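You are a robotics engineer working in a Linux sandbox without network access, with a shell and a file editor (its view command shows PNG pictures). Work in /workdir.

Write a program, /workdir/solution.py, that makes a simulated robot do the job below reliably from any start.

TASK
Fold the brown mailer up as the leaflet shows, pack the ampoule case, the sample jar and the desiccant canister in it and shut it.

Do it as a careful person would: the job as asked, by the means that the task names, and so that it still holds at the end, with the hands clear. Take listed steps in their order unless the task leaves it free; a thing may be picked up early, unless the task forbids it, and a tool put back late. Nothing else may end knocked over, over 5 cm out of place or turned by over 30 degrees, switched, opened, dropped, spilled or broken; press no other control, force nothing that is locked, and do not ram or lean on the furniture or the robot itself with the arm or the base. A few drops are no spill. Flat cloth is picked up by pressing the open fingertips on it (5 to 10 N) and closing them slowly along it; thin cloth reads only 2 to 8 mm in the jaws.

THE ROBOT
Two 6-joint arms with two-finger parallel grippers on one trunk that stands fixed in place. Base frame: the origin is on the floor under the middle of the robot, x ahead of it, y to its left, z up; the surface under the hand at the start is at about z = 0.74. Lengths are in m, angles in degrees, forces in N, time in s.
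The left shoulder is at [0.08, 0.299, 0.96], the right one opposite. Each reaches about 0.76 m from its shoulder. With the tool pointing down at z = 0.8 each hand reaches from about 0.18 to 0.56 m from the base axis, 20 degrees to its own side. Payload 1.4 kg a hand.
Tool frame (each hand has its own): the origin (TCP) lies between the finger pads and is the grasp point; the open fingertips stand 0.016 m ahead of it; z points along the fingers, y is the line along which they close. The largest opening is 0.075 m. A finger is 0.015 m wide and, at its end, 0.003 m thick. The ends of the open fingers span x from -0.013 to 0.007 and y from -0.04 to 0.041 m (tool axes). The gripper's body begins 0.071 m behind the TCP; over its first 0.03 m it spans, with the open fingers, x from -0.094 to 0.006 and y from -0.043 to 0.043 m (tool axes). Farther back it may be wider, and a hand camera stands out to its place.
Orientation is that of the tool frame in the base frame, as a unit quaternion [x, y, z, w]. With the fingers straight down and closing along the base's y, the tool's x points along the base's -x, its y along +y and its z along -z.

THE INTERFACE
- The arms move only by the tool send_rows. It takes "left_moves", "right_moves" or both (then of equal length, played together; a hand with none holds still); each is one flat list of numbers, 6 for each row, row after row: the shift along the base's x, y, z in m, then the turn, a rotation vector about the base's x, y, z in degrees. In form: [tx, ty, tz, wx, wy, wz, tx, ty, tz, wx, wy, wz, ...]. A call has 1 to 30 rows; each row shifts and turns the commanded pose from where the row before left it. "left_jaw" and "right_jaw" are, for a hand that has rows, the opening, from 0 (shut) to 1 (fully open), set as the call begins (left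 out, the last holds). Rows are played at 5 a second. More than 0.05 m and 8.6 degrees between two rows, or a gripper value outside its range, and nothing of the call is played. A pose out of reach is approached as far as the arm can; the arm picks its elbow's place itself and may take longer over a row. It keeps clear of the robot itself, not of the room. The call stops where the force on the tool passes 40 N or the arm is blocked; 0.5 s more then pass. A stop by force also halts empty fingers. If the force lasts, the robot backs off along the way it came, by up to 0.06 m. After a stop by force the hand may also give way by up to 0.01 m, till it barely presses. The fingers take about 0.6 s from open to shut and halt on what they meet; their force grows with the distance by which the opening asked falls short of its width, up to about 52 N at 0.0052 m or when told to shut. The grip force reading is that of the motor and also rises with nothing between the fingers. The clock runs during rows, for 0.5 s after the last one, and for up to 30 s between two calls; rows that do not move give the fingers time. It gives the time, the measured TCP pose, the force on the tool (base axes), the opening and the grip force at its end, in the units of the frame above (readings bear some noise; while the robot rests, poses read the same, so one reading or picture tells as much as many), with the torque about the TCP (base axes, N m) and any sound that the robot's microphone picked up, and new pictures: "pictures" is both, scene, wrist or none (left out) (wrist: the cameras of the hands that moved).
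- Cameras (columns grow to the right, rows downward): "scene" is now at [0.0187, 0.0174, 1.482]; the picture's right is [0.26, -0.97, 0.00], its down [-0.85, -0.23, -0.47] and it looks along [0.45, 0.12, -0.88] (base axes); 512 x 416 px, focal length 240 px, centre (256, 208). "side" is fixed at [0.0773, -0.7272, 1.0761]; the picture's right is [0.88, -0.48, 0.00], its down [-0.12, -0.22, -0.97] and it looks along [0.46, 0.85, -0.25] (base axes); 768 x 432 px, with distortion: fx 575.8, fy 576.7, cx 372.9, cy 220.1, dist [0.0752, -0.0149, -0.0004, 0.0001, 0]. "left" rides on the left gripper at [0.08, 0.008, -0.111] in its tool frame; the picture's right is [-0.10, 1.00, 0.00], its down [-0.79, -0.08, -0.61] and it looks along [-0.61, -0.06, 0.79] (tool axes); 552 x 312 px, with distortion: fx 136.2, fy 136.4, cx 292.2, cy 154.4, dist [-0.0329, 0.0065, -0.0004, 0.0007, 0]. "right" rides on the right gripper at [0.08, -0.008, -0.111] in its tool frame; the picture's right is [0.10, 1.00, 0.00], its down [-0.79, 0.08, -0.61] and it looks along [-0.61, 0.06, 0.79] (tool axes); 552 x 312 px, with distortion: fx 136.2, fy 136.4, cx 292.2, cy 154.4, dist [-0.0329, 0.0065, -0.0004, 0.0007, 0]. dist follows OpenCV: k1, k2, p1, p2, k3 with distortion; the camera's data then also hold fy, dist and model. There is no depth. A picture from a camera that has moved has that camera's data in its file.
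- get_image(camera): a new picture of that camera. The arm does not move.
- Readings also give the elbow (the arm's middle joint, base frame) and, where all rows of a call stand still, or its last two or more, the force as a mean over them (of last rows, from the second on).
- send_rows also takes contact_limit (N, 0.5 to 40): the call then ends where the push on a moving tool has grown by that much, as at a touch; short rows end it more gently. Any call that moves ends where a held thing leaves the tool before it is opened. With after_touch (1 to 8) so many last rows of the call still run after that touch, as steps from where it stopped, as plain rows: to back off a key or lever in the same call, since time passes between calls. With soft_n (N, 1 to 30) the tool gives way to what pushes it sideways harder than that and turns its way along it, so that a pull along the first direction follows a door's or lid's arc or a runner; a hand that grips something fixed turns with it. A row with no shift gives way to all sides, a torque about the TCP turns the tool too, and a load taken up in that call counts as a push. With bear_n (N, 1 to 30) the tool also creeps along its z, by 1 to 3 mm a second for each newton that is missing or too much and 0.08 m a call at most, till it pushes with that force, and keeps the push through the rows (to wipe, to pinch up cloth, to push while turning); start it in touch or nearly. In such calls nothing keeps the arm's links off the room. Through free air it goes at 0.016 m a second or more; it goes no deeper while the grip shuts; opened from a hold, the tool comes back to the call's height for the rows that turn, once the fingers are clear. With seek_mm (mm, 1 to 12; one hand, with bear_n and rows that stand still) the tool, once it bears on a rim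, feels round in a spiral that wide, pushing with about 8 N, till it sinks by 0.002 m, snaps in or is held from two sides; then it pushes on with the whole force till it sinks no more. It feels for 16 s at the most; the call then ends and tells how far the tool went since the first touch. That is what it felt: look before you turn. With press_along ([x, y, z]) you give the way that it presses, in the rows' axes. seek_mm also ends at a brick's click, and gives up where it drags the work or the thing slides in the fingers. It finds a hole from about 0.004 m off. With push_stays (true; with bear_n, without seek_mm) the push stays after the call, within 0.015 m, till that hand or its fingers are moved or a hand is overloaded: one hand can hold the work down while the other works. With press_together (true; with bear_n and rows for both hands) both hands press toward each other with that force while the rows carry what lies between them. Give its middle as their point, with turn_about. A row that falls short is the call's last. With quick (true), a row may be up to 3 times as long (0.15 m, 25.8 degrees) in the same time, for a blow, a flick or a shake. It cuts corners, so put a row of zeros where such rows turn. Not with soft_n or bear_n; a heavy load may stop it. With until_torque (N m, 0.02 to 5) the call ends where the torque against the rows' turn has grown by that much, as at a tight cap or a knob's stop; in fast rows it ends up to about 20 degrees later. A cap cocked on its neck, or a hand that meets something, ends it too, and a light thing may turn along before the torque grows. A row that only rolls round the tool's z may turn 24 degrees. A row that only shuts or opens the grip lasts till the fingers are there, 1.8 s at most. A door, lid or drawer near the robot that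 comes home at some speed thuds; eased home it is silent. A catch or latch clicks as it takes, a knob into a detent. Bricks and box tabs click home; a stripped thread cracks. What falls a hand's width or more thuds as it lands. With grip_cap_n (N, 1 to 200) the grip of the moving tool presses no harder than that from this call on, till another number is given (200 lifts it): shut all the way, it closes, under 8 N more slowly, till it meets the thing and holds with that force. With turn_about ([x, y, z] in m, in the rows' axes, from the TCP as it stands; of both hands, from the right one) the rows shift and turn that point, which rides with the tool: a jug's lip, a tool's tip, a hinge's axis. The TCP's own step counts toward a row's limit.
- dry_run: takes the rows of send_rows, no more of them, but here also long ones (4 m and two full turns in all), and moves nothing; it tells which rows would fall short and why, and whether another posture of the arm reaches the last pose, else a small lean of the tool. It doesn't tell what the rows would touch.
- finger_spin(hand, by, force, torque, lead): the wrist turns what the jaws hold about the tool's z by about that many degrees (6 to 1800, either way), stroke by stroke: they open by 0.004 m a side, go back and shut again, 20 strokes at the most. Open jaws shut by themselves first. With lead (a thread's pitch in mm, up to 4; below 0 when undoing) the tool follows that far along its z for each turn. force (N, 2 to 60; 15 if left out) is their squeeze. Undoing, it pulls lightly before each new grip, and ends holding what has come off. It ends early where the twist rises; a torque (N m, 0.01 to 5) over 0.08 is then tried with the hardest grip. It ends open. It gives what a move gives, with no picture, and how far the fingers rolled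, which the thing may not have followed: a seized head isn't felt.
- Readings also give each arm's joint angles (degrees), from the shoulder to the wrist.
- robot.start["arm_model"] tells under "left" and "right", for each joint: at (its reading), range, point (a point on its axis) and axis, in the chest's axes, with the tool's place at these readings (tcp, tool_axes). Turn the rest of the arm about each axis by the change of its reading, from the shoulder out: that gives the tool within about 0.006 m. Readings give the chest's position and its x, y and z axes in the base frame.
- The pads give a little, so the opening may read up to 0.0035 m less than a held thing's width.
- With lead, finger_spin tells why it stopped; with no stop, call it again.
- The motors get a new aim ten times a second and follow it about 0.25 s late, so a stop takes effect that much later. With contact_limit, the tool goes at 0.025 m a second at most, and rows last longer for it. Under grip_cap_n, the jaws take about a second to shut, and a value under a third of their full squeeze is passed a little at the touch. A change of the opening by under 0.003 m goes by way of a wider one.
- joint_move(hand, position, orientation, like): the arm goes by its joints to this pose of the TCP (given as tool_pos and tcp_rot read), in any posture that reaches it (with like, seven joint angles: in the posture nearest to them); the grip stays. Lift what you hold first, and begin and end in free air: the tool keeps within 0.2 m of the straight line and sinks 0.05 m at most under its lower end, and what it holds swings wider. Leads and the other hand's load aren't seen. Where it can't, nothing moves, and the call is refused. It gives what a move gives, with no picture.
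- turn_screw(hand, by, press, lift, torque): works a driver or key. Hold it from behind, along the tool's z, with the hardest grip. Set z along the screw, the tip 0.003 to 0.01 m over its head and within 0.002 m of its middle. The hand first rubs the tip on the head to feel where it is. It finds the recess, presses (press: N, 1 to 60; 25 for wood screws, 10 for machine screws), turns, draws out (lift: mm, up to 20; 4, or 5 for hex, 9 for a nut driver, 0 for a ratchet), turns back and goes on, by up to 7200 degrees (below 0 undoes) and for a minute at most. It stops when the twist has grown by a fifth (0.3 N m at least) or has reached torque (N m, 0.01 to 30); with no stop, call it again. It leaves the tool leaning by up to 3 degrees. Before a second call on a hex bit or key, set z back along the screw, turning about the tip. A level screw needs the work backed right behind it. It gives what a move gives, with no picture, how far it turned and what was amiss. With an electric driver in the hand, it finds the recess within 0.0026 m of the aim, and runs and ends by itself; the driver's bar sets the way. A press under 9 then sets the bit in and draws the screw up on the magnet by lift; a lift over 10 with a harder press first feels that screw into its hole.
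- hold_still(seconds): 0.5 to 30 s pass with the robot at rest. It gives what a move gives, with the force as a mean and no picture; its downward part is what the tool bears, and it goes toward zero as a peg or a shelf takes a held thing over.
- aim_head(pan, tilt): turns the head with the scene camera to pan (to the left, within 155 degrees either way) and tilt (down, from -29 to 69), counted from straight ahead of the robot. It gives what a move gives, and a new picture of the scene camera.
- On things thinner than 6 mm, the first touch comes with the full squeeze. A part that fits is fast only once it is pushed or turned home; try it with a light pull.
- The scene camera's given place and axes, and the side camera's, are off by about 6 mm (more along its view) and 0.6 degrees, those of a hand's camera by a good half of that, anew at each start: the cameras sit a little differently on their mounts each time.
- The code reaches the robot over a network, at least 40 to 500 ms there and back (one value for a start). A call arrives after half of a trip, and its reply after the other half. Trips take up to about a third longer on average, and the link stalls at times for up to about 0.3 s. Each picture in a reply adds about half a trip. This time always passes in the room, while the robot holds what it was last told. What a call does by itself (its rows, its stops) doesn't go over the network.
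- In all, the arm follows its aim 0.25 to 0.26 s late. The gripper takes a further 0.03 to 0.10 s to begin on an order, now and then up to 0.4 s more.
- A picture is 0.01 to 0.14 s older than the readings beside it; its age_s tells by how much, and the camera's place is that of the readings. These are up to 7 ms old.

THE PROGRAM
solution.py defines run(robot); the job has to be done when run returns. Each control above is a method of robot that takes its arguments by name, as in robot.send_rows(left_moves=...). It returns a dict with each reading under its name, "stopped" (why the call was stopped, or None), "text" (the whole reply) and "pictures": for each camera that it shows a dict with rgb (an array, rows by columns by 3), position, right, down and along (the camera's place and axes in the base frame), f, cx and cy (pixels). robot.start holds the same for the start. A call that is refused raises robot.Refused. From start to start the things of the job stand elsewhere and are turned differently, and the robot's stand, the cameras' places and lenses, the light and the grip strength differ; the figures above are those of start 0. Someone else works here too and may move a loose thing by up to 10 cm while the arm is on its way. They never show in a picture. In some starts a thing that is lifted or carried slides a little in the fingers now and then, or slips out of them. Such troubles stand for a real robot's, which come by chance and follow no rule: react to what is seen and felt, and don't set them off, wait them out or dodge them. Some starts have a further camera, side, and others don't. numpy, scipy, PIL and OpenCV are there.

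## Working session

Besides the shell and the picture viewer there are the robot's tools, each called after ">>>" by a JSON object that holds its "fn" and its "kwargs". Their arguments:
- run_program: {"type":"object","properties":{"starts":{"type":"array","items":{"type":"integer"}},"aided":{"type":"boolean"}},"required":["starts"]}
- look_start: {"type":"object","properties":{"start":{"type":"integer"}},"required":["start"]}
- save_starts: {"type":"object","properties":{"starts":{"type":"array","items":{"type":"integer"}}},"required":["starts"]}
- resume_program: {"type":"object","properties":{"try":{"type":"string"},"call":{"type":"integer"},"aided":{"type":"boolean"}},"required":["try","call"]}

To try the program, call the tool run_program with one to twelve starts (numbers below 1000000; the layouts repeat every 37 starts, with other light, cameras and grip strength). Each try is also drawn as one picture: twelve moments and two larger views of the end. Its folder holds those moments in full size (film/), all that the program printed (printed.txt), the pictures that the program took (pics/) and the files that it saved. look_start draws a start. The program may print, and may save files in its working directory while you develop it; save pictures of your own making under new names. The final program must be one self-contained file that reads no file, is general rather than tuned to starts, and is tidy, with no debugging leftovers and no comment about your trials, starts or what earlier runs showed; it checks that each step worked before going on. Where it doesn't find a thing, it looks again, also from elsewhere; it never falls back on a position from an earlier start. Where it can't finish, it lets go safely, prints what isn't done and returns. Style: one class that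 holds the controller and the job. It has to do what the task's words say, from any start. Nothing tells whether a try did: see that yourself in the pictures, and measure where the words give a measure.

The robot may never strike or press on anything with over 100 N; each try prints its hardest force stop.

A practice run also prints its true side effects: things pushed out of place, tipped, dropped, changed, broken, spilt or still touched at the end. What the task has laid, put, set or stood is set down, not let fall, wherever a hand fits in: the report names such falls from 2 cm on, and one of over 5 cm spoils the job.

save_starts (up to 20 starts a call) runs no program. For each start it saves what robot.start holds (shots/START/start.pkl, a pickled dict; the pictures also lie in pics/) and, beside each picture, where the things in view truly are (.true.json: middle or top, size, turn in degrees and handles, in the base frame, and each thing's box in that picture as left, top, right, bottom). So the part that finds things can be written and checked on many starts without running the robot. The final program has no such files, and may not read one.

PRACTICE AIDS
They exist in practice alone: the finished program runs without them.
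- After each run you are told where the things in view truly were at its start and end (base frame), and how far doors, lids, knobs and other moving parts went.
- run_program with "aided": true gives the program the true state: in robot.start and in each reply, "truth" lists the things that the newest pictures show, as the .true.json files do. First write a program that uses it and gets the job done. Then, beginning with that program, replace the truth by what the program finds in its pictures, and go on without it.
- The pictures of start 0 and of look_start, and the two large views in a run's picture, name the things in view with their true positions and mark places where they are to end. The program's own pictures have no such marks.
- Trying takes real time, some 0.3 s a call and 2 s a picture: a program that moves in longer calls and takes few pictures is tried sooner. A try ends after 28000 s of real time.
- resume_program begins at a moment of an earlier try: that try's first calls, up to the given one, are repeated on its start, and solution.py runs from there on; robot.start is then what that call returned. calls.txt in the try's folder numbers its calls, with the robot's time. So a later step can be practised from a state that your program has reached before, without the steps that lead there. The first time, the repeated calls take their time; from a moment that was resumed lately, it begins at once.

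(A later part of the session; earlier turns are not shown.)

```bash
cd /workdir; cat p1.py
```

```text
# ---------------------------------------------------------------- the things to pack
# Length, width, the height at which it is looked for, and its place in the mailer.

THINGS = {'ampoule case': (70, 30, 16, (40, 0)), 'desiccant canister': (30, 30, 11, (-10, -20)),
          'sample jar': (37, 37, 21, (-37, 16))}
LIKELY, SURE = 0.55, 0.75                                     # scores of a match
PITCH, PITCHES = 12, (12, 0, 25, 35, 43, 49, -12, -25)        # of the hand that packs, and of one that sets aside


def holding(pitch):
    """The fingertips that hold a thing, in the frame of the spot on which it stands."""
    return pose((pitch / 6 - 4, 0, 4 + 7 * abs(sind(pitch))), attitude(0, pitch))


def standing(tip):
    """The place of the thing that these fingertips hold."""
    return np.r_[apply(tip, (-4, 0, -8))[:2], atand(-tip[1, 0], -tip[0, 0])]


def hovering(tip):
    """From where the hand's camera sees the spot of these fingertips past the fingers."""
    return tip @ pose((-24, 0, -64))


# ---------------------------------------------------------------- what is estimated
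# Per arm: joint offsets, base, tool and camera mount; the head camera; one picture's own error; the mailer.

ARM = {'left': slice(0, 24), 'right': slice(24, 48)}
HEAD, SHOT, BOX, CREASES = slice(48, 54), slice(54, 60), slice(60, 63), slice(63, 62 + len(NAMES))
INDEX = {name: CREASES.start + k for k, name in enumerate(NAMES[1:])}
ARM_MEAN = [0, 0.5, 0.8, 0, 0, 0] + [0, 0, 0, 0, -0.9, 0] + [0, 0, -2, 0, 0, 0] + [0] * 6
ARM_SPREAD = [0.4, 0.5, 0.5, 2, 1.6, 1.6] + [10, 3, 3, 0.4, 0.4, 0.4] + [1, 1, 1, 0.3, 0.3, 1] + [2.5, 2.5, 5] + [0.25] * 3
SHOT_SPREAD = [0.7] * 3 + [0.2] * 3
CAMERAS = ('scene',) + HANDS
# Postures in which the arms get to know themselves: aside, height, heading, pitch, lean and gap.
POSTURES = ((130, 130, 0, 10, 10, 75), (110, 65, 0, 0, 42, 40), (170, 70, 60, 20, 0, 20))
# Places from which the hands look for a thing that the head does not see: x, y and heading.
OUTLOOKS = ((330, 170, 100), (330, 200, 0), (400, 280, 10), (330, 150, -40))
# The part of the bench that is mapped: its middle, half its size, and the size of a cell.
BENCH = ((480, 0), (360, 680), 4)


def cells(middle, half, size):
    """The points of a level grid."""
    axes = [m + size * np.arange(-int(h / size), int(h / size) + 1) for m, h in zip(middle, half)]
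    return np.stack(np.meshgrid(*axes, indexing='ij'), -1).astype(float)


def patch(u0, u1, v0, v1):
    """Points all over a level rectangle."""
    return np.array([(u, v, 0) for u in np.linspace(u0, u1, 9) for v in np.linspace(v0, v1, 9)])


def signed_distance(taken):
    """How far each cell of the bench lies outside the taken ones."""
    return BENCH[2] * (cv2.distanceTransform(1 - taken, cv2.DIST_L2, 5) - cv2.distanceTransform(taken, cv2.DIST_L2, 5))


def brownness(tone):
    """1 for card, -1 for what is not, 0 for what is hidden, too dark to tell or may lie on card."""
    red, yellow, light = np.moveaxis(tone, -1, 0)
    card = np.minimum(ramp(red, 0.12, 0.3), ramp(yellow, -0.04, 0.12))
    return np.nan_to_num((2 * card - 1) * np.maximum(ramp(light, -1.0, -0.6), ramp(card, 0.7, 1) * ramp(light, -1.6, -1.3))
                         * (1 - ramp(yellow, 0.55, 0.7)))


class Packer:
    def __init__(self, robot):
        self.robot, self.now = robot, robot.start
        self.x = np.r_[ARM_MEAN, ARM_MEAN, np.zeros(CREASES.stop - 48)]
        self.cov = np.diag(np.r_[ARM_SPREAD, ARM_SPREAD, [5] * 3, [0.5] * 3, SHOT_SPREAD, 8, 8, 2,
                                 [0.3] * len(INDEX)] ** 2)
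        self.mount = {h: inv(self.read(h)) @ self.stated(self.now['pictures'][h]) for h in HANDS}
        self.sent, self.aim, self.angles, self.slack = {}, {}, {}, {}
        self.jaw = {hand: 75 for hand in HANDS}
        self.adrift = set()                                   # hands whose last command the robot changed
        self.clicks = 0
        self.things, self.put, self.pressed, self.locked = {}, {}, set(), set()
        self.room = self.footing = self.spare = None          # charts of the bench
        self.across = self.straight = None                    # the two places at which the mailer is worked on
        for hand in HANDS:
            self.restart(hand)

    # ------------------------------------------------------------ readings and estimates

    def read(self, hand):
        return pose(1000 * np.array(self.now[hand + '_tool_pos']),
                    Rotation.from_quat(self.now[hand + '_tcp_rot']).as_matrix())

    def gap(self, hand):
        return 1000 * self.now[hand + '_finger_gap']

    @staticmethod
    def stated(picture):
        axes = np.array([picture[k] for k in ('right', 'down', 'along')]).T
        return pose(1000 * np.array(picture['position']), Rotation.from_matrix(axes).as_matrix())

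    def arm_errors(self, hand, x):
        e, base = x[ARM[hand]], np.array([60, 300 * SIDE[hand], 920])
        return e[:6], pose(e[6:9]) @ about(base, e[9:12]), nudge(e[12:18]), nudge(e[18:])

    def tool(self, hand, angles, x):
        offsets, base, tool, _ = self.arm_errors(hand, x)
        return base @ forward(hand, angles + offsets)[0] @ tool

    def tip(self, hand):
        """Where the fingertips really are."""
        return self.tool(hand, inverse(hand, self.read(hand))[0] - FLEX * self.strain(hand), self.x) @ TIP

    def strain(self, hand):
        """How far a load holds each joint back from its command."""
        return inverse(hand, self.sent[hand])[0] - self.slack[hand] - inverse(hand, self.read(hand))[0]

    @staticmethod
    def levers(hand, angles):
        tool, points, axes = forward(hand, angles)
        return np.cross(axes, (tool @ TIP)[:3, 3] - points)

    def effort(self, hand):
        """The force with which the fingertips push, in the mailer's frame."""
        levers = self.levers(hand, inverse(hand, self.read(hand))[0]) / (STIFFNESS * FRICTION)[:, None]
        return np.linalg.lstsq(levers, self.strain(hand) / FRICTION, rcond=None)[0] @ self.box()[:3, :3]

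    def where(self, hand, frame=np.eye(4)):
        """The fingertips in a frame that is given in the mailer's."""
        return (inv(self.box() @ frame) @ self.tip(hand))[:3, 3]

    def motor_angles(self, hand, tip):
        offsets, base, tool, _ = self.arm_errors(hand, self.x)
        angles, reach = inverse(hand, inv(base) @ tip @ inv(tool @ TIP))
        return angles - offsets, reach

    def spheres(self, hand, tip, gap=0):
        return arm_spheres(hand, inverse(hand, tip @ inv(TIP))[0], gap)

    def box(self, x=None):
        return on_table((self.x if x is None else x)[BOX])

    def crease(self, name):
        return self.x[INDEX[name]]

    def card(self):
        """Small spheres along the edges of the panels that stand up."""
        frames = panel_frames(self.box(), self.x[CREASES])[EDGES[:, 0].astype(int)]
        points = np.einsum('nij,nj->ni', frames[:, :3, :2], EDGES[:, 1:3]) + frames[:, :3, 3]
        return np.c_[points, np.full(len(points), CARD)][points[:, 2] > TABLE + 10]

    def assume(self, part, mean, spread):
        """Forget what was known of a part of the estimate and start it anew."""
        if isinstance(part, str):
            part = slice(INDEX[part], INDEX[part] + 1)
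        self.x[part] = mean
        self.cov[part, :] = self.cov[:, part] = 0
        self.cov[part, part] = np.diag(np.broadcast_to(np.square(spread), self.x[part].shape))

    def assume_at(self, box):
        self.assume(BOX, (box[0, 3], box[1, 3], atand(box[1, 0], box[0, 0])), (5, 5, 3))

    # ------------------------------------------------------------ pictures

    def shoot(self, camera):
        """A picture, its colours relative to the bench's, and the readings that go with it."""
        if camera not in self.now['pictures']:
            self.now['pictures'].update(self.robot.get_image(camera=camera)['pictures'])
        picture = self.now['pictures'][camera]
        rgb = cv2.GaussianBlur(picture['rgb'].astype(np.float32), (5, 5), 0.6)
        red, green, blue = np.moveaxis(np.log(rgb + 4), -1, 0)
        tone = np.dstack([red - green, green - blue, green])
        lit = tone[(tone[..., 2] > 4.1) & (tone[..., 1] > -0.1)]
        tone -= np.median(lit[lit[:, 0] < np.percentile(lit[:, 0], 5) + 0.07], 0)
        return dict(picture, name=camera, tone=tone, brown=rgb[..., 0] - rgb[..., 1], light=rgb.mean(2),
                    angles=inverse(camera, self.read(camera))[0] if camera in HANDS else None,
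                    robot=np.vstack([self.spheres(h, self.tip(h), self.gap(h)) for h in HANDS]))

    def camera(self, picture, x=None):
        x, name = self.x if x is None else x, picture['name']
        if name not in HANDS:
            return self.stated(picture) @ nudge(x[HEAD]) @ nudge(x[SHOT])
        return (self.tool(name, picture['angles'], x) @ TIP @ nudge(x[SHOT]) @ inv(TIP)
                @ self.mount[name] @ nudge(x[ARM[name]][18:]))

    def from_above(self, picture, grid, height=0):
        """The picture's colours on a level grid; nan where the robot is in the way."""
        camera = self.camera(picture)
        eye, points = camera[:3, 3], np.dstack([grid, np.full(grid.shape[:2], TABLE + height)])
        local = apply(inv(camera), points)
        pixels = np.where(local[..., 2:] > 0.3 * norm(local, axis=2)[..., None], project(picture, local), -9)
        tone = cv2.remap(picture['tone'], pixels.astype(np.float32), None, cv2.INTER_LINEAR, borderValue=[np.nan] * 3)
        rays = points[::3, ::3] - eye
        centres, radii = picture['robot'][:, :3] - eye, picture['robot'][:, 3] + 12 * (picture['name'] == 'scene')
        around_eye = norm(centres, axis=1) < 45
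        limits = np.sqrt((centres[~around_eye] ** 2).sum(1) - radii[~around_eye] ** 2)
        hidden = ((rays / norm(rays, axis=2)[..., None]) @ centres[~around_eye].T > limits).any(2)
        for level in (PLATE_MIDDLE[2] + PLATE_HALF[2], PLATE_MIDDLE[2] - PLATE_HALF[2]):
            crossing = eye + rays * ((level - eye[2]) / rays[..., 2:])
            hidden |= (abs(crossing - PLATE_MIDDLE) < PLATE_HALF + 5).all(2)
        tone[cv2.resize(hidden.astype(np.float32), grid.shape[1::-1]) > 0.3] = np.nan
        return tone

    # ------------------------------------------------------------ finding the mailer by its area

    def view(self, picture, grid):
        """What is needed to compare the mailer's model with a picture."""
        tone = self.from_above(picture, grid)
        brown = brownness(tone)
        weight = ramp(brown, 0.3, 0.9)
        shade = np.nan_to_num(tone[..., 2])
        return dict(eye=self.camera(picture)[:3, 3], grid=grid, brown=brown, weight=weight,
                    shade=weight * (shade - np.average(shade, weights=weight + 1e-9)))

    @staticmethod
    def paint(view, frames):
        """Which panel each cell of a view should show, counted from 1."""
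        eye, grid = view['eye'], view['grid']
        labels = np.zeros(grid.shape[:2], np.uint8)
        corners = np.einsum('nij,nj->ni', frames[CORNER_PANEL, :3], CORNERS)
        flat = eye[:2] + (corners - eye)[:, :2] * ((eye[2] - TABLE) / np.maximum(eye[2] - corners[:, 2:], 15))
        flat = np.round((flat - grid[0, 0])[:, ::-1] * 16 / (grid[1, 0, 0] - grid[0, 0, 0])).astype(np.int32)
        middles = np.array([np.bincount(CORNER_PANEL, c) for c in corners.T]).T / np.bincount(CORNER_PANEL)[:, None]
        for k in np.argsort(middles[:, 2] - 0.2 * norm((middles - eye)[:, :2], axis=1)):
            cv2.fillPoly(labels, [flat[CORNER_PANEL == k]], int(k) + 1, shift=4)
        return labels

    def match(self, views, x):
        """How well the model covers just the card, with each panel evenly shaded."""
        frames, score = panel_frames(self.box(x), x[CREASES]), 0
        for view in views:
            labels = self.paint(view, frames)
            inside = labels > 0
            count, shade = (np.bincount(labels[inside], view[key][inside], 1) for key in ('weight', 'shade'))
            score += view['brown'][inside].sum() + 6 * (shade ** 2 / (count + 20)).sum()
        return score

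    def agreement(self, view):
        """The share of the model's area that the picture confirms."""
        brown = view['brown'][self.paint(view, panel_frames(self.box(), self.x[CREASES])) > 0]
        return brown.clip(0).sum() / (abs(brown).sum() + 50)

    def scan(self, views, ranges):
        """Improve the estimate one number at a time, each within its range; gives the score and the estimate."""
        x = self.x.copy()
        for i, (low, high) in ranges.items():
            x[i] = x[i] if low - 3 < x[i] < high + 3 else (low + high) / 2
        for share in (1, 1, 0.25):
            for i, (low, high) in ranges.items():
                span = share * (high - low)
                values = np.linspace(max(low, x[i] - span), min(high, x[i] + span), int(np.clip(span / 7, 6, 16)))
                values = np.r_[x[i], values]
                scores = [self.match(views, np.r_[x[:i], value, x[i + 1:]]) for value in values]
                x[i] = values[np.argmax(scores)]
        return max(scores), x

    def search(self, picture, turn=180):
        """Look for the mailer, in the shape that it is believed to have, all over the bench."""
        view = self.view(picture, cells((420, 60), (560, 640), 5))
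        x, best = self.x.copy(), (-np.inf, None)
        for yaw in self.x[BOX][2] + np.arange(-turn, turn, 5):
            x[BOX] = 420, 60, yaw
            shape = self.paint(view, panel_frames(self.box(x), x[CREASES]))[56:-56, 72:-72] > 0
            scores = cv2.matchTemplate(view['brown'].astype(np.float32), shape.astype(np.float32), cv2.TM_CCORR)
            i, j = np.unravel_index(scores.argmax(), scores.shape)
            best = max(best, (scores[i, j], (420 + 5 * (i - 56), 60 + 5 * (j - 72), wrap(yaw))))
        self.x[BOX] = best[1]

    def inspect(self, *guesses, cameras=CAMERAS, spread=4):
        """Find the mailer anew, in the best of some guesses at its shape; each gives the ranges of some creases."""
        pictures = [self.shoot(camera) for camera in cameras]
        for last in (False, True):
            grid = cells(apply(self.box(), MIDDLE)[:2], (300, 300), 2.5)
            views = [self.view(picture, grid) for picture in pictures]
            near = {i: (self.x[i] - d, self.x[i] + d) for i, d in zip(np.r_[BOX], (14, 14, 7))}
            found = [self.scan(views, {**near, **{INDEX[name]: guess[name] for name in guess}}) for guess in guesses or [{}]]
            self.x = max(found, key=lambda option: option[0])[1]
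            at_limit = any(min(self.x[i] - low, high - self.x[i]) < 0.5 for i, (low, high) in near.items())
            if self.agreement(views[0]) > 0.85 and (last or not at_limit):
                self.assume(BOX, self.x[BOX], (spread, spread, 1.5))
                for name in set().union(*guesses):
                    self.assume(name, self.crease(name), 3)
                if sum(map(self.fit_card, pictures)):
                    return
            if not last:
                self.search(pictures[0])
        raise RuntimeError('the mailer is not seen as expected')
```

```bash
cd /workdir; cat dev.py; cat lg.sh; cat ed.py; diff old/job_066.py job.py
```

```text
import os,sys,pickle,time,traceback,re,numpy as np,cv2
from job import *
import job
np.set_printoptions(precision=1,suppress=True,linewidth=220)
TN={'front wall':'front','back wall':'back','lid':'lid','tuck flap':'tuck'}
for h in HANDS: TN.update({h+' front ear':h+' front ear',h+' back ear':h+' back ear',h+' lid wing':h+' wing',h+' outer wall':h+' outer',h+' wall top':h+' rim',h+' inner wall':h+' inner'})
I=lambda v:','.join('%d'%round(a) for a in v)
def short(n): w=n.split(); return n if len(w)==1 else w[0][0].upper()+(''.join(a[0] for a in w[1:]) if len(w)>2 else w[1][:3])
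def truth_of(T):
    A={};B=None;C={}
    for t in T:
        if t['name']=='brown mailer': B=np.array([t['centre'][0]*1e3,t['centre'][1]*1e3,t['yaw'],t['tilt']])
        elif t['name'] in THINGS: C[t['name']]=np.r_[np.array(t['centre'])*1e3-(0,0,740),t['yaw'],t['tilt']]
        elif 'now' in t and t['name'][13:] in TN: A[TN[t['name'][13:]]]=t['now']
    for t in T:
        w=t['name'].split()[-2:]
        if w[-1]=='ear' and w[0] not in A and B is not None:
            a=np.array(t['axis'])*np.sign(t['axis'][2]+1e-9)
            if a[2]>.03: A[w[0]]=atand(a[2],(a@rot((0,0,B[2])))[1]*(1 if w[0]=='back' else -1))
    return B,A,C
def overlay(P,pic,k=2,x=None):
    im=cv2.resize(np.ascontiguousarray(pic['rgb'][...,::-1]),None,fx=k,fy=k,interpolation=cv2.INTER_CUBIC)
    for p in P.card_edges(pic,P.x if x is None else x)[0]: cv2.circle(im,tuple(np.round((p+0.5)*k-0.5).astype(int).tolist()),1,(255,0,255),-1)
    return im
SKIP=('go','both','hop','fly','move','<lambda>','press','release','bend','park','stand_by','look','grip','pinch','send','wait','<listcomp>','<genexpr>','shoot','until')
def caller():
    f=sys._getframe(2); via=''
    while f.f_code.co_name in SKIP:
        if f.f_code.co_name in('press','release','bend','park','stand_by','fly','pinch'): via=f.f_code.co_name
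        f=f.f_back
    return f.f_code.co_name+('/'+via if via else '')
class Tap:
    def __init__(s,r,n=0): s.r=r; s.start=r.start; s.log=[]; s.n=n; s.Refused=getattr(r,'Refused',Exception); s.truth=r.start.get('truth',[])
    def __getattr__(s,name):
        def f(**k):
            r=getattr(s.r,name)(**k); s.n+=name!='dry_run'; s.log.append((s.n,name,k,{a:b for a,b in r.items() if a!='pictures'}))
            if r.get('truth'): s.truth=r['truth']
            return r
        return f
class Stop(Exception): pass
class Dev(Packer):
    only=None; stop=None
    def __init__(s,robot,state=None):
        if state: s.robot=Tap(robot); s.now=robot.start
        else: super().__init__(Tap(robot)); s.true={}; s.shown={}
        s.f=open('out.txt','w'); s.data=[]; s.cpu=time.process_time()
        if state:
            d=pickle.load(open(state,'rb')); s.robot.n=d.pop('n'); last=d.pop('last'); s.pressed=set(); s.__dict__.update(d); s.shown={}
            for h in HANDS:
                new=s.read(h); s.now=last; old=s.read(h); s.now=robot.start
                if norm((new-old)[:3,3])>2:
                    dq=inverse(h,new)[0]-inverse(h,old)[0]; s.sent[h]=forward(h,inverse(h,s.sent[h])[0]+dq)[0]; s.angles[h]=s.angles[h]+dq; s.aim[h]=(s.tip(h),s.aim[h][1]); s.say('RESYNC',h,I((new-old)[:3,3]))
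        job.print=s.shout
    def shout(s,*a): s.say('!!',*a); print(*a)
    def state(s): return dict({k:v for k,v in s.__dict__.items() if k not in('robot','now','f','data','cpu')},n=s.robot.n,last={k:v for k,v in s.now.items() if k!='pictures'})
    def save(s): pickle.dump(s.state(),open('st%d.pkl'%s.robot.n,'wb'))
    def say(s,*a): print(*a,file=s.f,flush=True)
    def tr(s):
        B,A,C=truth_of(s.robot.truth); s.true.update(A)
        A={short(k):'%.0f'%(round(v)+0) for k,v in sorted(A.items())}
        if B is not None: A['M']='%d,%d,%d/%d'%tuple(B)
        for k,v in C.items(): A[k.split()[1][:3]]='%d,%d,%d,%d/%d'%tuple(v)
        out=' '.join(k+'='+v for k,v in A.items() if s.shown.get(k,'0')!=v); s.shown.update(A); return out
    def send(s,rows,jaws,**o):
        why=super().send(rows,jaws,**o)
        if why: s.say(s.robot.n,'STOP',caller(),why[:170])
        for l in s.now['text'].split('\n'):
            if any(w in l for w in('heard','short by','meet')): s.say(s.robot.n,'  ',l[:150])
        return why
    def move(s,paths,*a,**o):
        w=caller(); B=inv(s.box())
        try: super().move(paths,*a,**o)
        finally:
            free=w.split('/')[-1] in('park','stand_by','fly','release'); t=s.tr()
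            e={h:(B@s.tip(h)-B@paths[h][-1][0])[:3,3] for h in paths}
            if not free or t or max(map(norm,e.values()))>8:
                s.say(s.robot.n,w,*['%s %s e%s F%s%s'%(h[0].upper(),I((B@s.tip(h))[:3,3]),I(e[h]),I(s.effort(h)),' g%.0f'%s.gap(h) if s.gap(h)>.5 else '') for h in paths],t)
    def grip(s,hands,gap,*a,**o):
        w=caller()
        try: super().grip(hands,gap,*a,**o)
        finally: s.say(s.robot.n,w,'grip',*['%.1f'%s.gap(h) for h in hands],s.tr())
    def keep(s,kind,pics,**k):
        B,A,C=truth_of(s.robot.truth); s.true.update(A)
        s.data.append(dict(kind=kind,n=s.robot.n,pics=[{a:b for a,b in p.items() if a not in('tone','brown','light')} for p in pics],x=s.x.copy(),cov=s.cov.copy(),mount=s.mount,B=B,true=dict(s.true),fresh=set(A),C=C,things=dict(s.things),now={a:b for a,b in s.now.items() if a!='pictures'},**k))
    def inspect(s,*guesses,cameras=CAMERAS,spread=4):
        doubts=list(dict.fromkeys(k for g in guesses for k in g))
        s.keep('inspect',[s.shoot(c) for c in cameras],doubts=doubts,guesses=guesses,spread=spread); s.fits=[]; t=time.process_time()
        try: super().inspect(*guesses,cameras=cameras,spread=spread)
        finally:
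            B,A,C=truth_of(s.robot.truth)
            s.say(s.robot.n,'SEE',I(s.x[BOX]),'' if B is None else 'err '+I(np.r_[s.x[BOX][:2]-B[:2],wrap(s.x[BOX][2]-B[2])]),*['%s=%.0f%s'%(short(k),s.crease(k),'(%.0f)'%A[k] if k in A else '') for k in doubts],*s.fits,'%.1fs'%(time.process_time()-t),s.tr()); s.fits=None
    def fit_card(s,p):
        s.last_fit=(0,0,0)
        if s.__dict__.get('fits') is None: s.keep('fit',[p])
        ok=super().fit_card(p); t=p['name'][0]+':%d/%d/%d'%s.last_fit+'!'*(not ok)
        if s.__dict__.get('fits') is None: s.say(s.robot.n,'fit',t,I(s.x[BOX]))
        else: s.fits.append(t)
        return ok
    def search(s,*a,**k): super().search(*a,**k); s.say(s.robot.n,'SEARCH',I(s.x[BOX]))
    def spot(s,*a): r=super().spot(*a); s.scores.append('%s%.2f'%(a[0]['name'][0],r[0])); return r
    def find(s,name,pictures,near=None,to_beat=LIKELY):
        s.keep('find',pictures,name=name,near=near); s.scores=[]; r=super().find(name,pictures,near,to_beat); ok=r>to_beat; C=truth_of(s.robot.truth)[2]
        s.say(s.robot.n,'find',name.split()[1],*s.scores,*([I(s.things[name])] if ok else ['NOT']),*(['err',I(np.r_[s.things[name][:2]-C[name][:2],(s.things[name][2]-C[name][3]+90)%180-90 if 'case' in name else []])] if ok and name in C else [])); return r
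    def settle(s,hands):
        a=s.adrift&set(hands); super().settle(hands)
        if a: s.say(s.robot.n,'settle',*[h[0]+' '+I((s.read(h)-s.sent[h])[:3,3]) for h in a],s.now['stopped'] or '')
    def choose_places(s): super().choose_places(); s.say('PLACES',s.across,s.straight)
    def until(s,what,done,step,check,tries=3):
        def go():
            s.save(); s.say('--',what,'call',s.robot.n,'t=%.0f cpu=%.0f'%(s.now['time'],time.process_time()-s.cpu))
            if s.stop and s.stop in what: raise Stop
            step()
        super().until(what,done,go,check,tries)
    def stages(s):
        def wrapped(i,f):
            def g(): s.save(); s.say('== stage',i,'call',s.robot.n,'t=%.0f'%s.now['time']); f()
            return g
        return [(n,wrapped(i,f)) for i,(n,f) in enumerate(super().stages()) if s.only is None or i in s.only]
    def done(s):
        s.save(); s.say('END call',s.robot.n,'t=%.0f cpu=%.0f'%(s.now['time'],time.process_time()-s.cpu),s.tr()); s.f.close()
        pickle.dump(s.robot.log,open('log.pkl','wb')); pickle.dump(s.data,open('data.pkl','wb'))
def revive(d,cls=Packer):
    """a Packer in the state of a kept record, and its pictures"""
    P=cls.__new__(cls); P.x=d['x'].copy(); P.cov=d['cov'].copy(); P.mount=d['mount']; P.things=dict(d['things']); P.now=dict(d['now'],pictures={p['name']:p for p in d['pics']})
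    P.tip=lambda h:P.tool(h,inverse(h,P.read(h))[0],P.x)@TIP
    return P,[P.shoot(p['name']) for p in d['pics']]
# lg.sh RUN START FROM TO
awk -v a=${3:-0} -v b=${4:-9999} '{n=$1+0; if(n>0)c=n; if(c>=a&&c<=b)print}' runs/$1_start$2/out.txt | grep -v " fit \|let_go grip" | sed 's/stopped in row/row/; s/the force on the tool passed its limit at//; s/(the readings are from after the stop)//; s/; the commanded pose is now.*//' | cut -c1-${W:-200}
def sub(f,a,b,n=1):
    s=open(f).read(); assert s.count(a)>=1,(f,a); assert n==0 or s.count(a)==1,('many',f,a); open(f,'w').write(s.replace(a,b))
def between(f,a,b,new):
    s=open(f).read(); i=s.index(a); j=s.index(b,i) if b else len(s); open(f,'w').write(s[:i]+new+s[j:])
1177c1177
<     def grasp(self, name, place, hand, pitch, any_way=False):
---
>     def grasp(self, name, place, hand, pitch, any_way=False, spare=20):
1184c1184
<             if self.reaches(hand, tip) and self.reaches(hand, hovering(tip)):
---
>             if self.reaches(hand, tip, spare) and self.reaches(hand, hovering(tip), spare):
1202c1202
<         tip = self.grasp(name, self.things[name], hand, pitch)[1]
---
>         tip = self.grasp(name, self.things[name], hand, pitch, spare=6)[1]
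1353,1356c1353,1355
<             hinge = hinge_at((LINE, 54, 1.5), (0, 1, 0))
<             arc = ((8, 198), (20, 195), (35, 188), (50, 180), (65, 173), (80, 169), (90, 167))
<             self.go('right', [around(hinge, a, r, leaning(55), 4, 1) for a, r in arc], 40)
<             self.go('right', [around(hinge, a, r, leaning(55), 4) for a, r in arc[:1:-1]] + [on_line(228, 60, 55)])
---
>             hinge = hinge_at((LINE, 112, 1.5), (0, 1, 0))
>             self.go('right', [around(hinge, a, 140, leaning(55), 4, 1) for a in (10, 25, 45, 65, 85, 100)], 40)
>             self.go('right', [around(hinge, a, 134, leaning(55), 4) for a in (80, 60, 42, 26)])
1360c1359,1361
<         self.go('right', [on_line(v, z, 55) for v, z in ((200, 25), (150, 14), (110, 14), (98, 18))])
---
>         hinge = hinge_at((LINE, 54, 1.5), (0, 1, 0))
>         self.go('right', [on_line(v, z, 55) for v, z in ((200, 25), (150, 12), (122, 9))]
>                 + [around(hinge, a, r, leaning(55), 0, 3, 3) for a, r in ((9, 62), (18, 59), (27, 56))], braced=True)
1631,1638c1632,1637
<             wing, slant = self.frame(name, {name: angle}), self.wing_grasp(hand, 20)
<             point = apply(wing, (s * 116, 176, 0)) - self.frame(name, {name: 20})[:3, 2] * gap / 2
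<             return point + (s * away, 0, 0), slant[:3, :3], push * wing[:3, 2]
< 
<         self.fly({h: self.at(*astride(h, 50, 47, away=45))[0] for h in HANDS}, 100, jaw=47)
<         self.both(lambda h: [astride(h, a, 47, push) for a, push in ((50, 0), (70, 2), (90, 3), (110, 3), (125, 2))], 12)
<         self.both(lambda h: [astride(h, 148, 29)], 6, jaw=29)
<         self.both(lambda h: [astride(h, 160, 24)], 6)
---
>             point = apply(self.frame(name, {name: angle}), (s * 116, 176, 0)) - self.frame(name, {name: 20})[:3, 2] * gap / 2
>             return point + (s * away, 0, 0), self.wing_grasp(hand, 20)[:3, :3], (-s * push, 0, 0)
> 
>         self.fly({h: self.at(*astride(h, 50, 52, away=45))[0] for h in HANDS}, 100, jaw=52)
>         self.both(lambda h: [astride(h, a, 52, push) for a, push in ((50, 0), (70, 2), (90, 3), (115, 4), (142, 5))], 12, rest=1)
>         self.both(lambda h: [astride(h, 156, 32, 4)], 6, jaw=32)
1688c1687
<         self.expect({'lid': 20, 'tuck': 54})
---
>         self.expect({'back': 84, 'lid': 20, 'tuck': 51})
1691,1695c1690,1691
<         """Squeeze the tuck against the wings, lead it in behind the front wall and press the lid shut."""
<         def rolled(lean):
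<             return rot((lean, 0, 0)) @ attitude(180, 32)
< 
<         def on_tuck(lid, tuck, lean, gap, extra=None, down=0):
---
>         """Push the tuck against the wings with one fingertip, and lead its end in behind the front wall."""
>         def on_tuck(lid, tuck, extra=None, down=0):
1697c1693
<             point = apply(flap, (10, 251.8, 0))
---
>             point, lean = apply(flap, (10, 246.8, 0)), rot((np.interp(lid, (40, 75), (8, 30)), 0, 0))
1700,1705c1696,1697
<             push = 0 if extra is None else 5 * ramp(tuck, 50, 100) / (to_hinge @ flap[:3, 2]) + extra
<             return point + rot((lean, 0, 0))[:, 1] * gap / 2, rolled(lean), push * to_hinge + down * cover[:3, 2]
< 
<         def on_lid(lid, lean, gap, push):
<             cover = self.frame('lid', {'lid': lid})
<             return apply(cover, (10, 181.8, 0)) - rot((lean, 0, 0))[:, 1] * gap / 2, rolled(lean), push * cover[:3, 2]
---
>             push = 0 if extra is None else 6 * ramp(tuck, 50, 100) / (to_hinge @ flap[:3, 2]) + extra
>             return point + lean[:, 1] * 35, lean @ attitude(180, 32), push * to_hinge + down * cover[:3, 2]
1709,1723c1701,1718
<         point, matrix, _ = on_tuck(lid, tuck, 8, 56)
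<         self.hop('right', point + (0, 0, 14), matrix, 185, jaw=56)
<         self.go('right', [(point, matrix)] + [on_tuck(a, b, 8, 56, 0.5) for a, b in
<                                               np.linspace((lid, tuck), (max(lid, 36), 112), 5)[1:]], 8, braced=True)
<         self.go('right', [on_tuck(40, 112, 8, 44, 1)], 6, jaw=44, braced=True)
<         self.grip(['right'], 0, 7, grip_cap_n=8)
<         gap = self.gap('right')
<         if gap < 20:
<             raise RuntimeError('the fingers slipped off the tuck')
<         self.go('right', [on_tuck(45, 114, 12, gap), on_tuck(55, 114, 22, gap, down=1), on_tuck(68, 114, 34, gap, down=2)],
<                 8, braced=True)
<         gap += 6
<         self.go('right', [on_lid(70, 28, gap, 3)], 8, jaw=gap, grip_cap_n=200, braced=True)
<         self.go('right', [on_lid(74, 16, gap, 3.5), on_lid(80, 6, gap, 4)], 8, braced=True)
<         self.go('right', [on_lid(87, -3, gap, 5), on_lid(87, -3, gap, 9)], 6, braced=True, rest=20)
---
>         point, matrix, _ = on_tuck(lid, tuck)
>         self.hop('right', point + (0, 0, 14), matrix, 185, jaw=70)
>         self.go('right', [(point, matrix)] + [on_tuck(a, b, 0.5) for a, b in
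>                                               np.linspace((lid, tuck), (max(lid, 40), 112), 5)[1:]], 8, braced=True)
>         self.go('right', [on_tuck(46, 116, 2, 0.5), on_tuck(56, 116, 2, 1)], 8, braced=True)
>         self.go('right', [on_tuck(66, 116, 2, 1.5)], 8, braced=True)
>         self.go('right', [on_tuck(75, 114, 0, 2)], 8, braced=True, rest=2)
>         point, matrix, _ = on_tuck(75, 104)
>         self.go('right', [(point + (0, -4, 2), matrix), (point + (0, -8, 70), matrix)], 20)
>         self.expect({'lid': 72, 'tuck': 100})
> 
>     def press_lid(self):
>         """With the tuck in the mailer, press the lid right down."""
>         matrix = attitude(135, 25)
>         spot = (20, 196)
>         self.hop('right', self.behind('lid', self.crease('lid') - 15, spot, matrix)[0], matrix, 130, jaw=0)
>         self.go('right', [self.behind('lid', a, spot, matrix, push) for a, push in ((72, 1), (80, 3), (90, 4), (96, 6))],
>                 8, braced=True, rest=15)
1725c1720
<         self.expect({'lid': 91, 'tuck': 88})
---
>         self.expect({'back': 86, 'lid': 96, 'tuck': 82})
```

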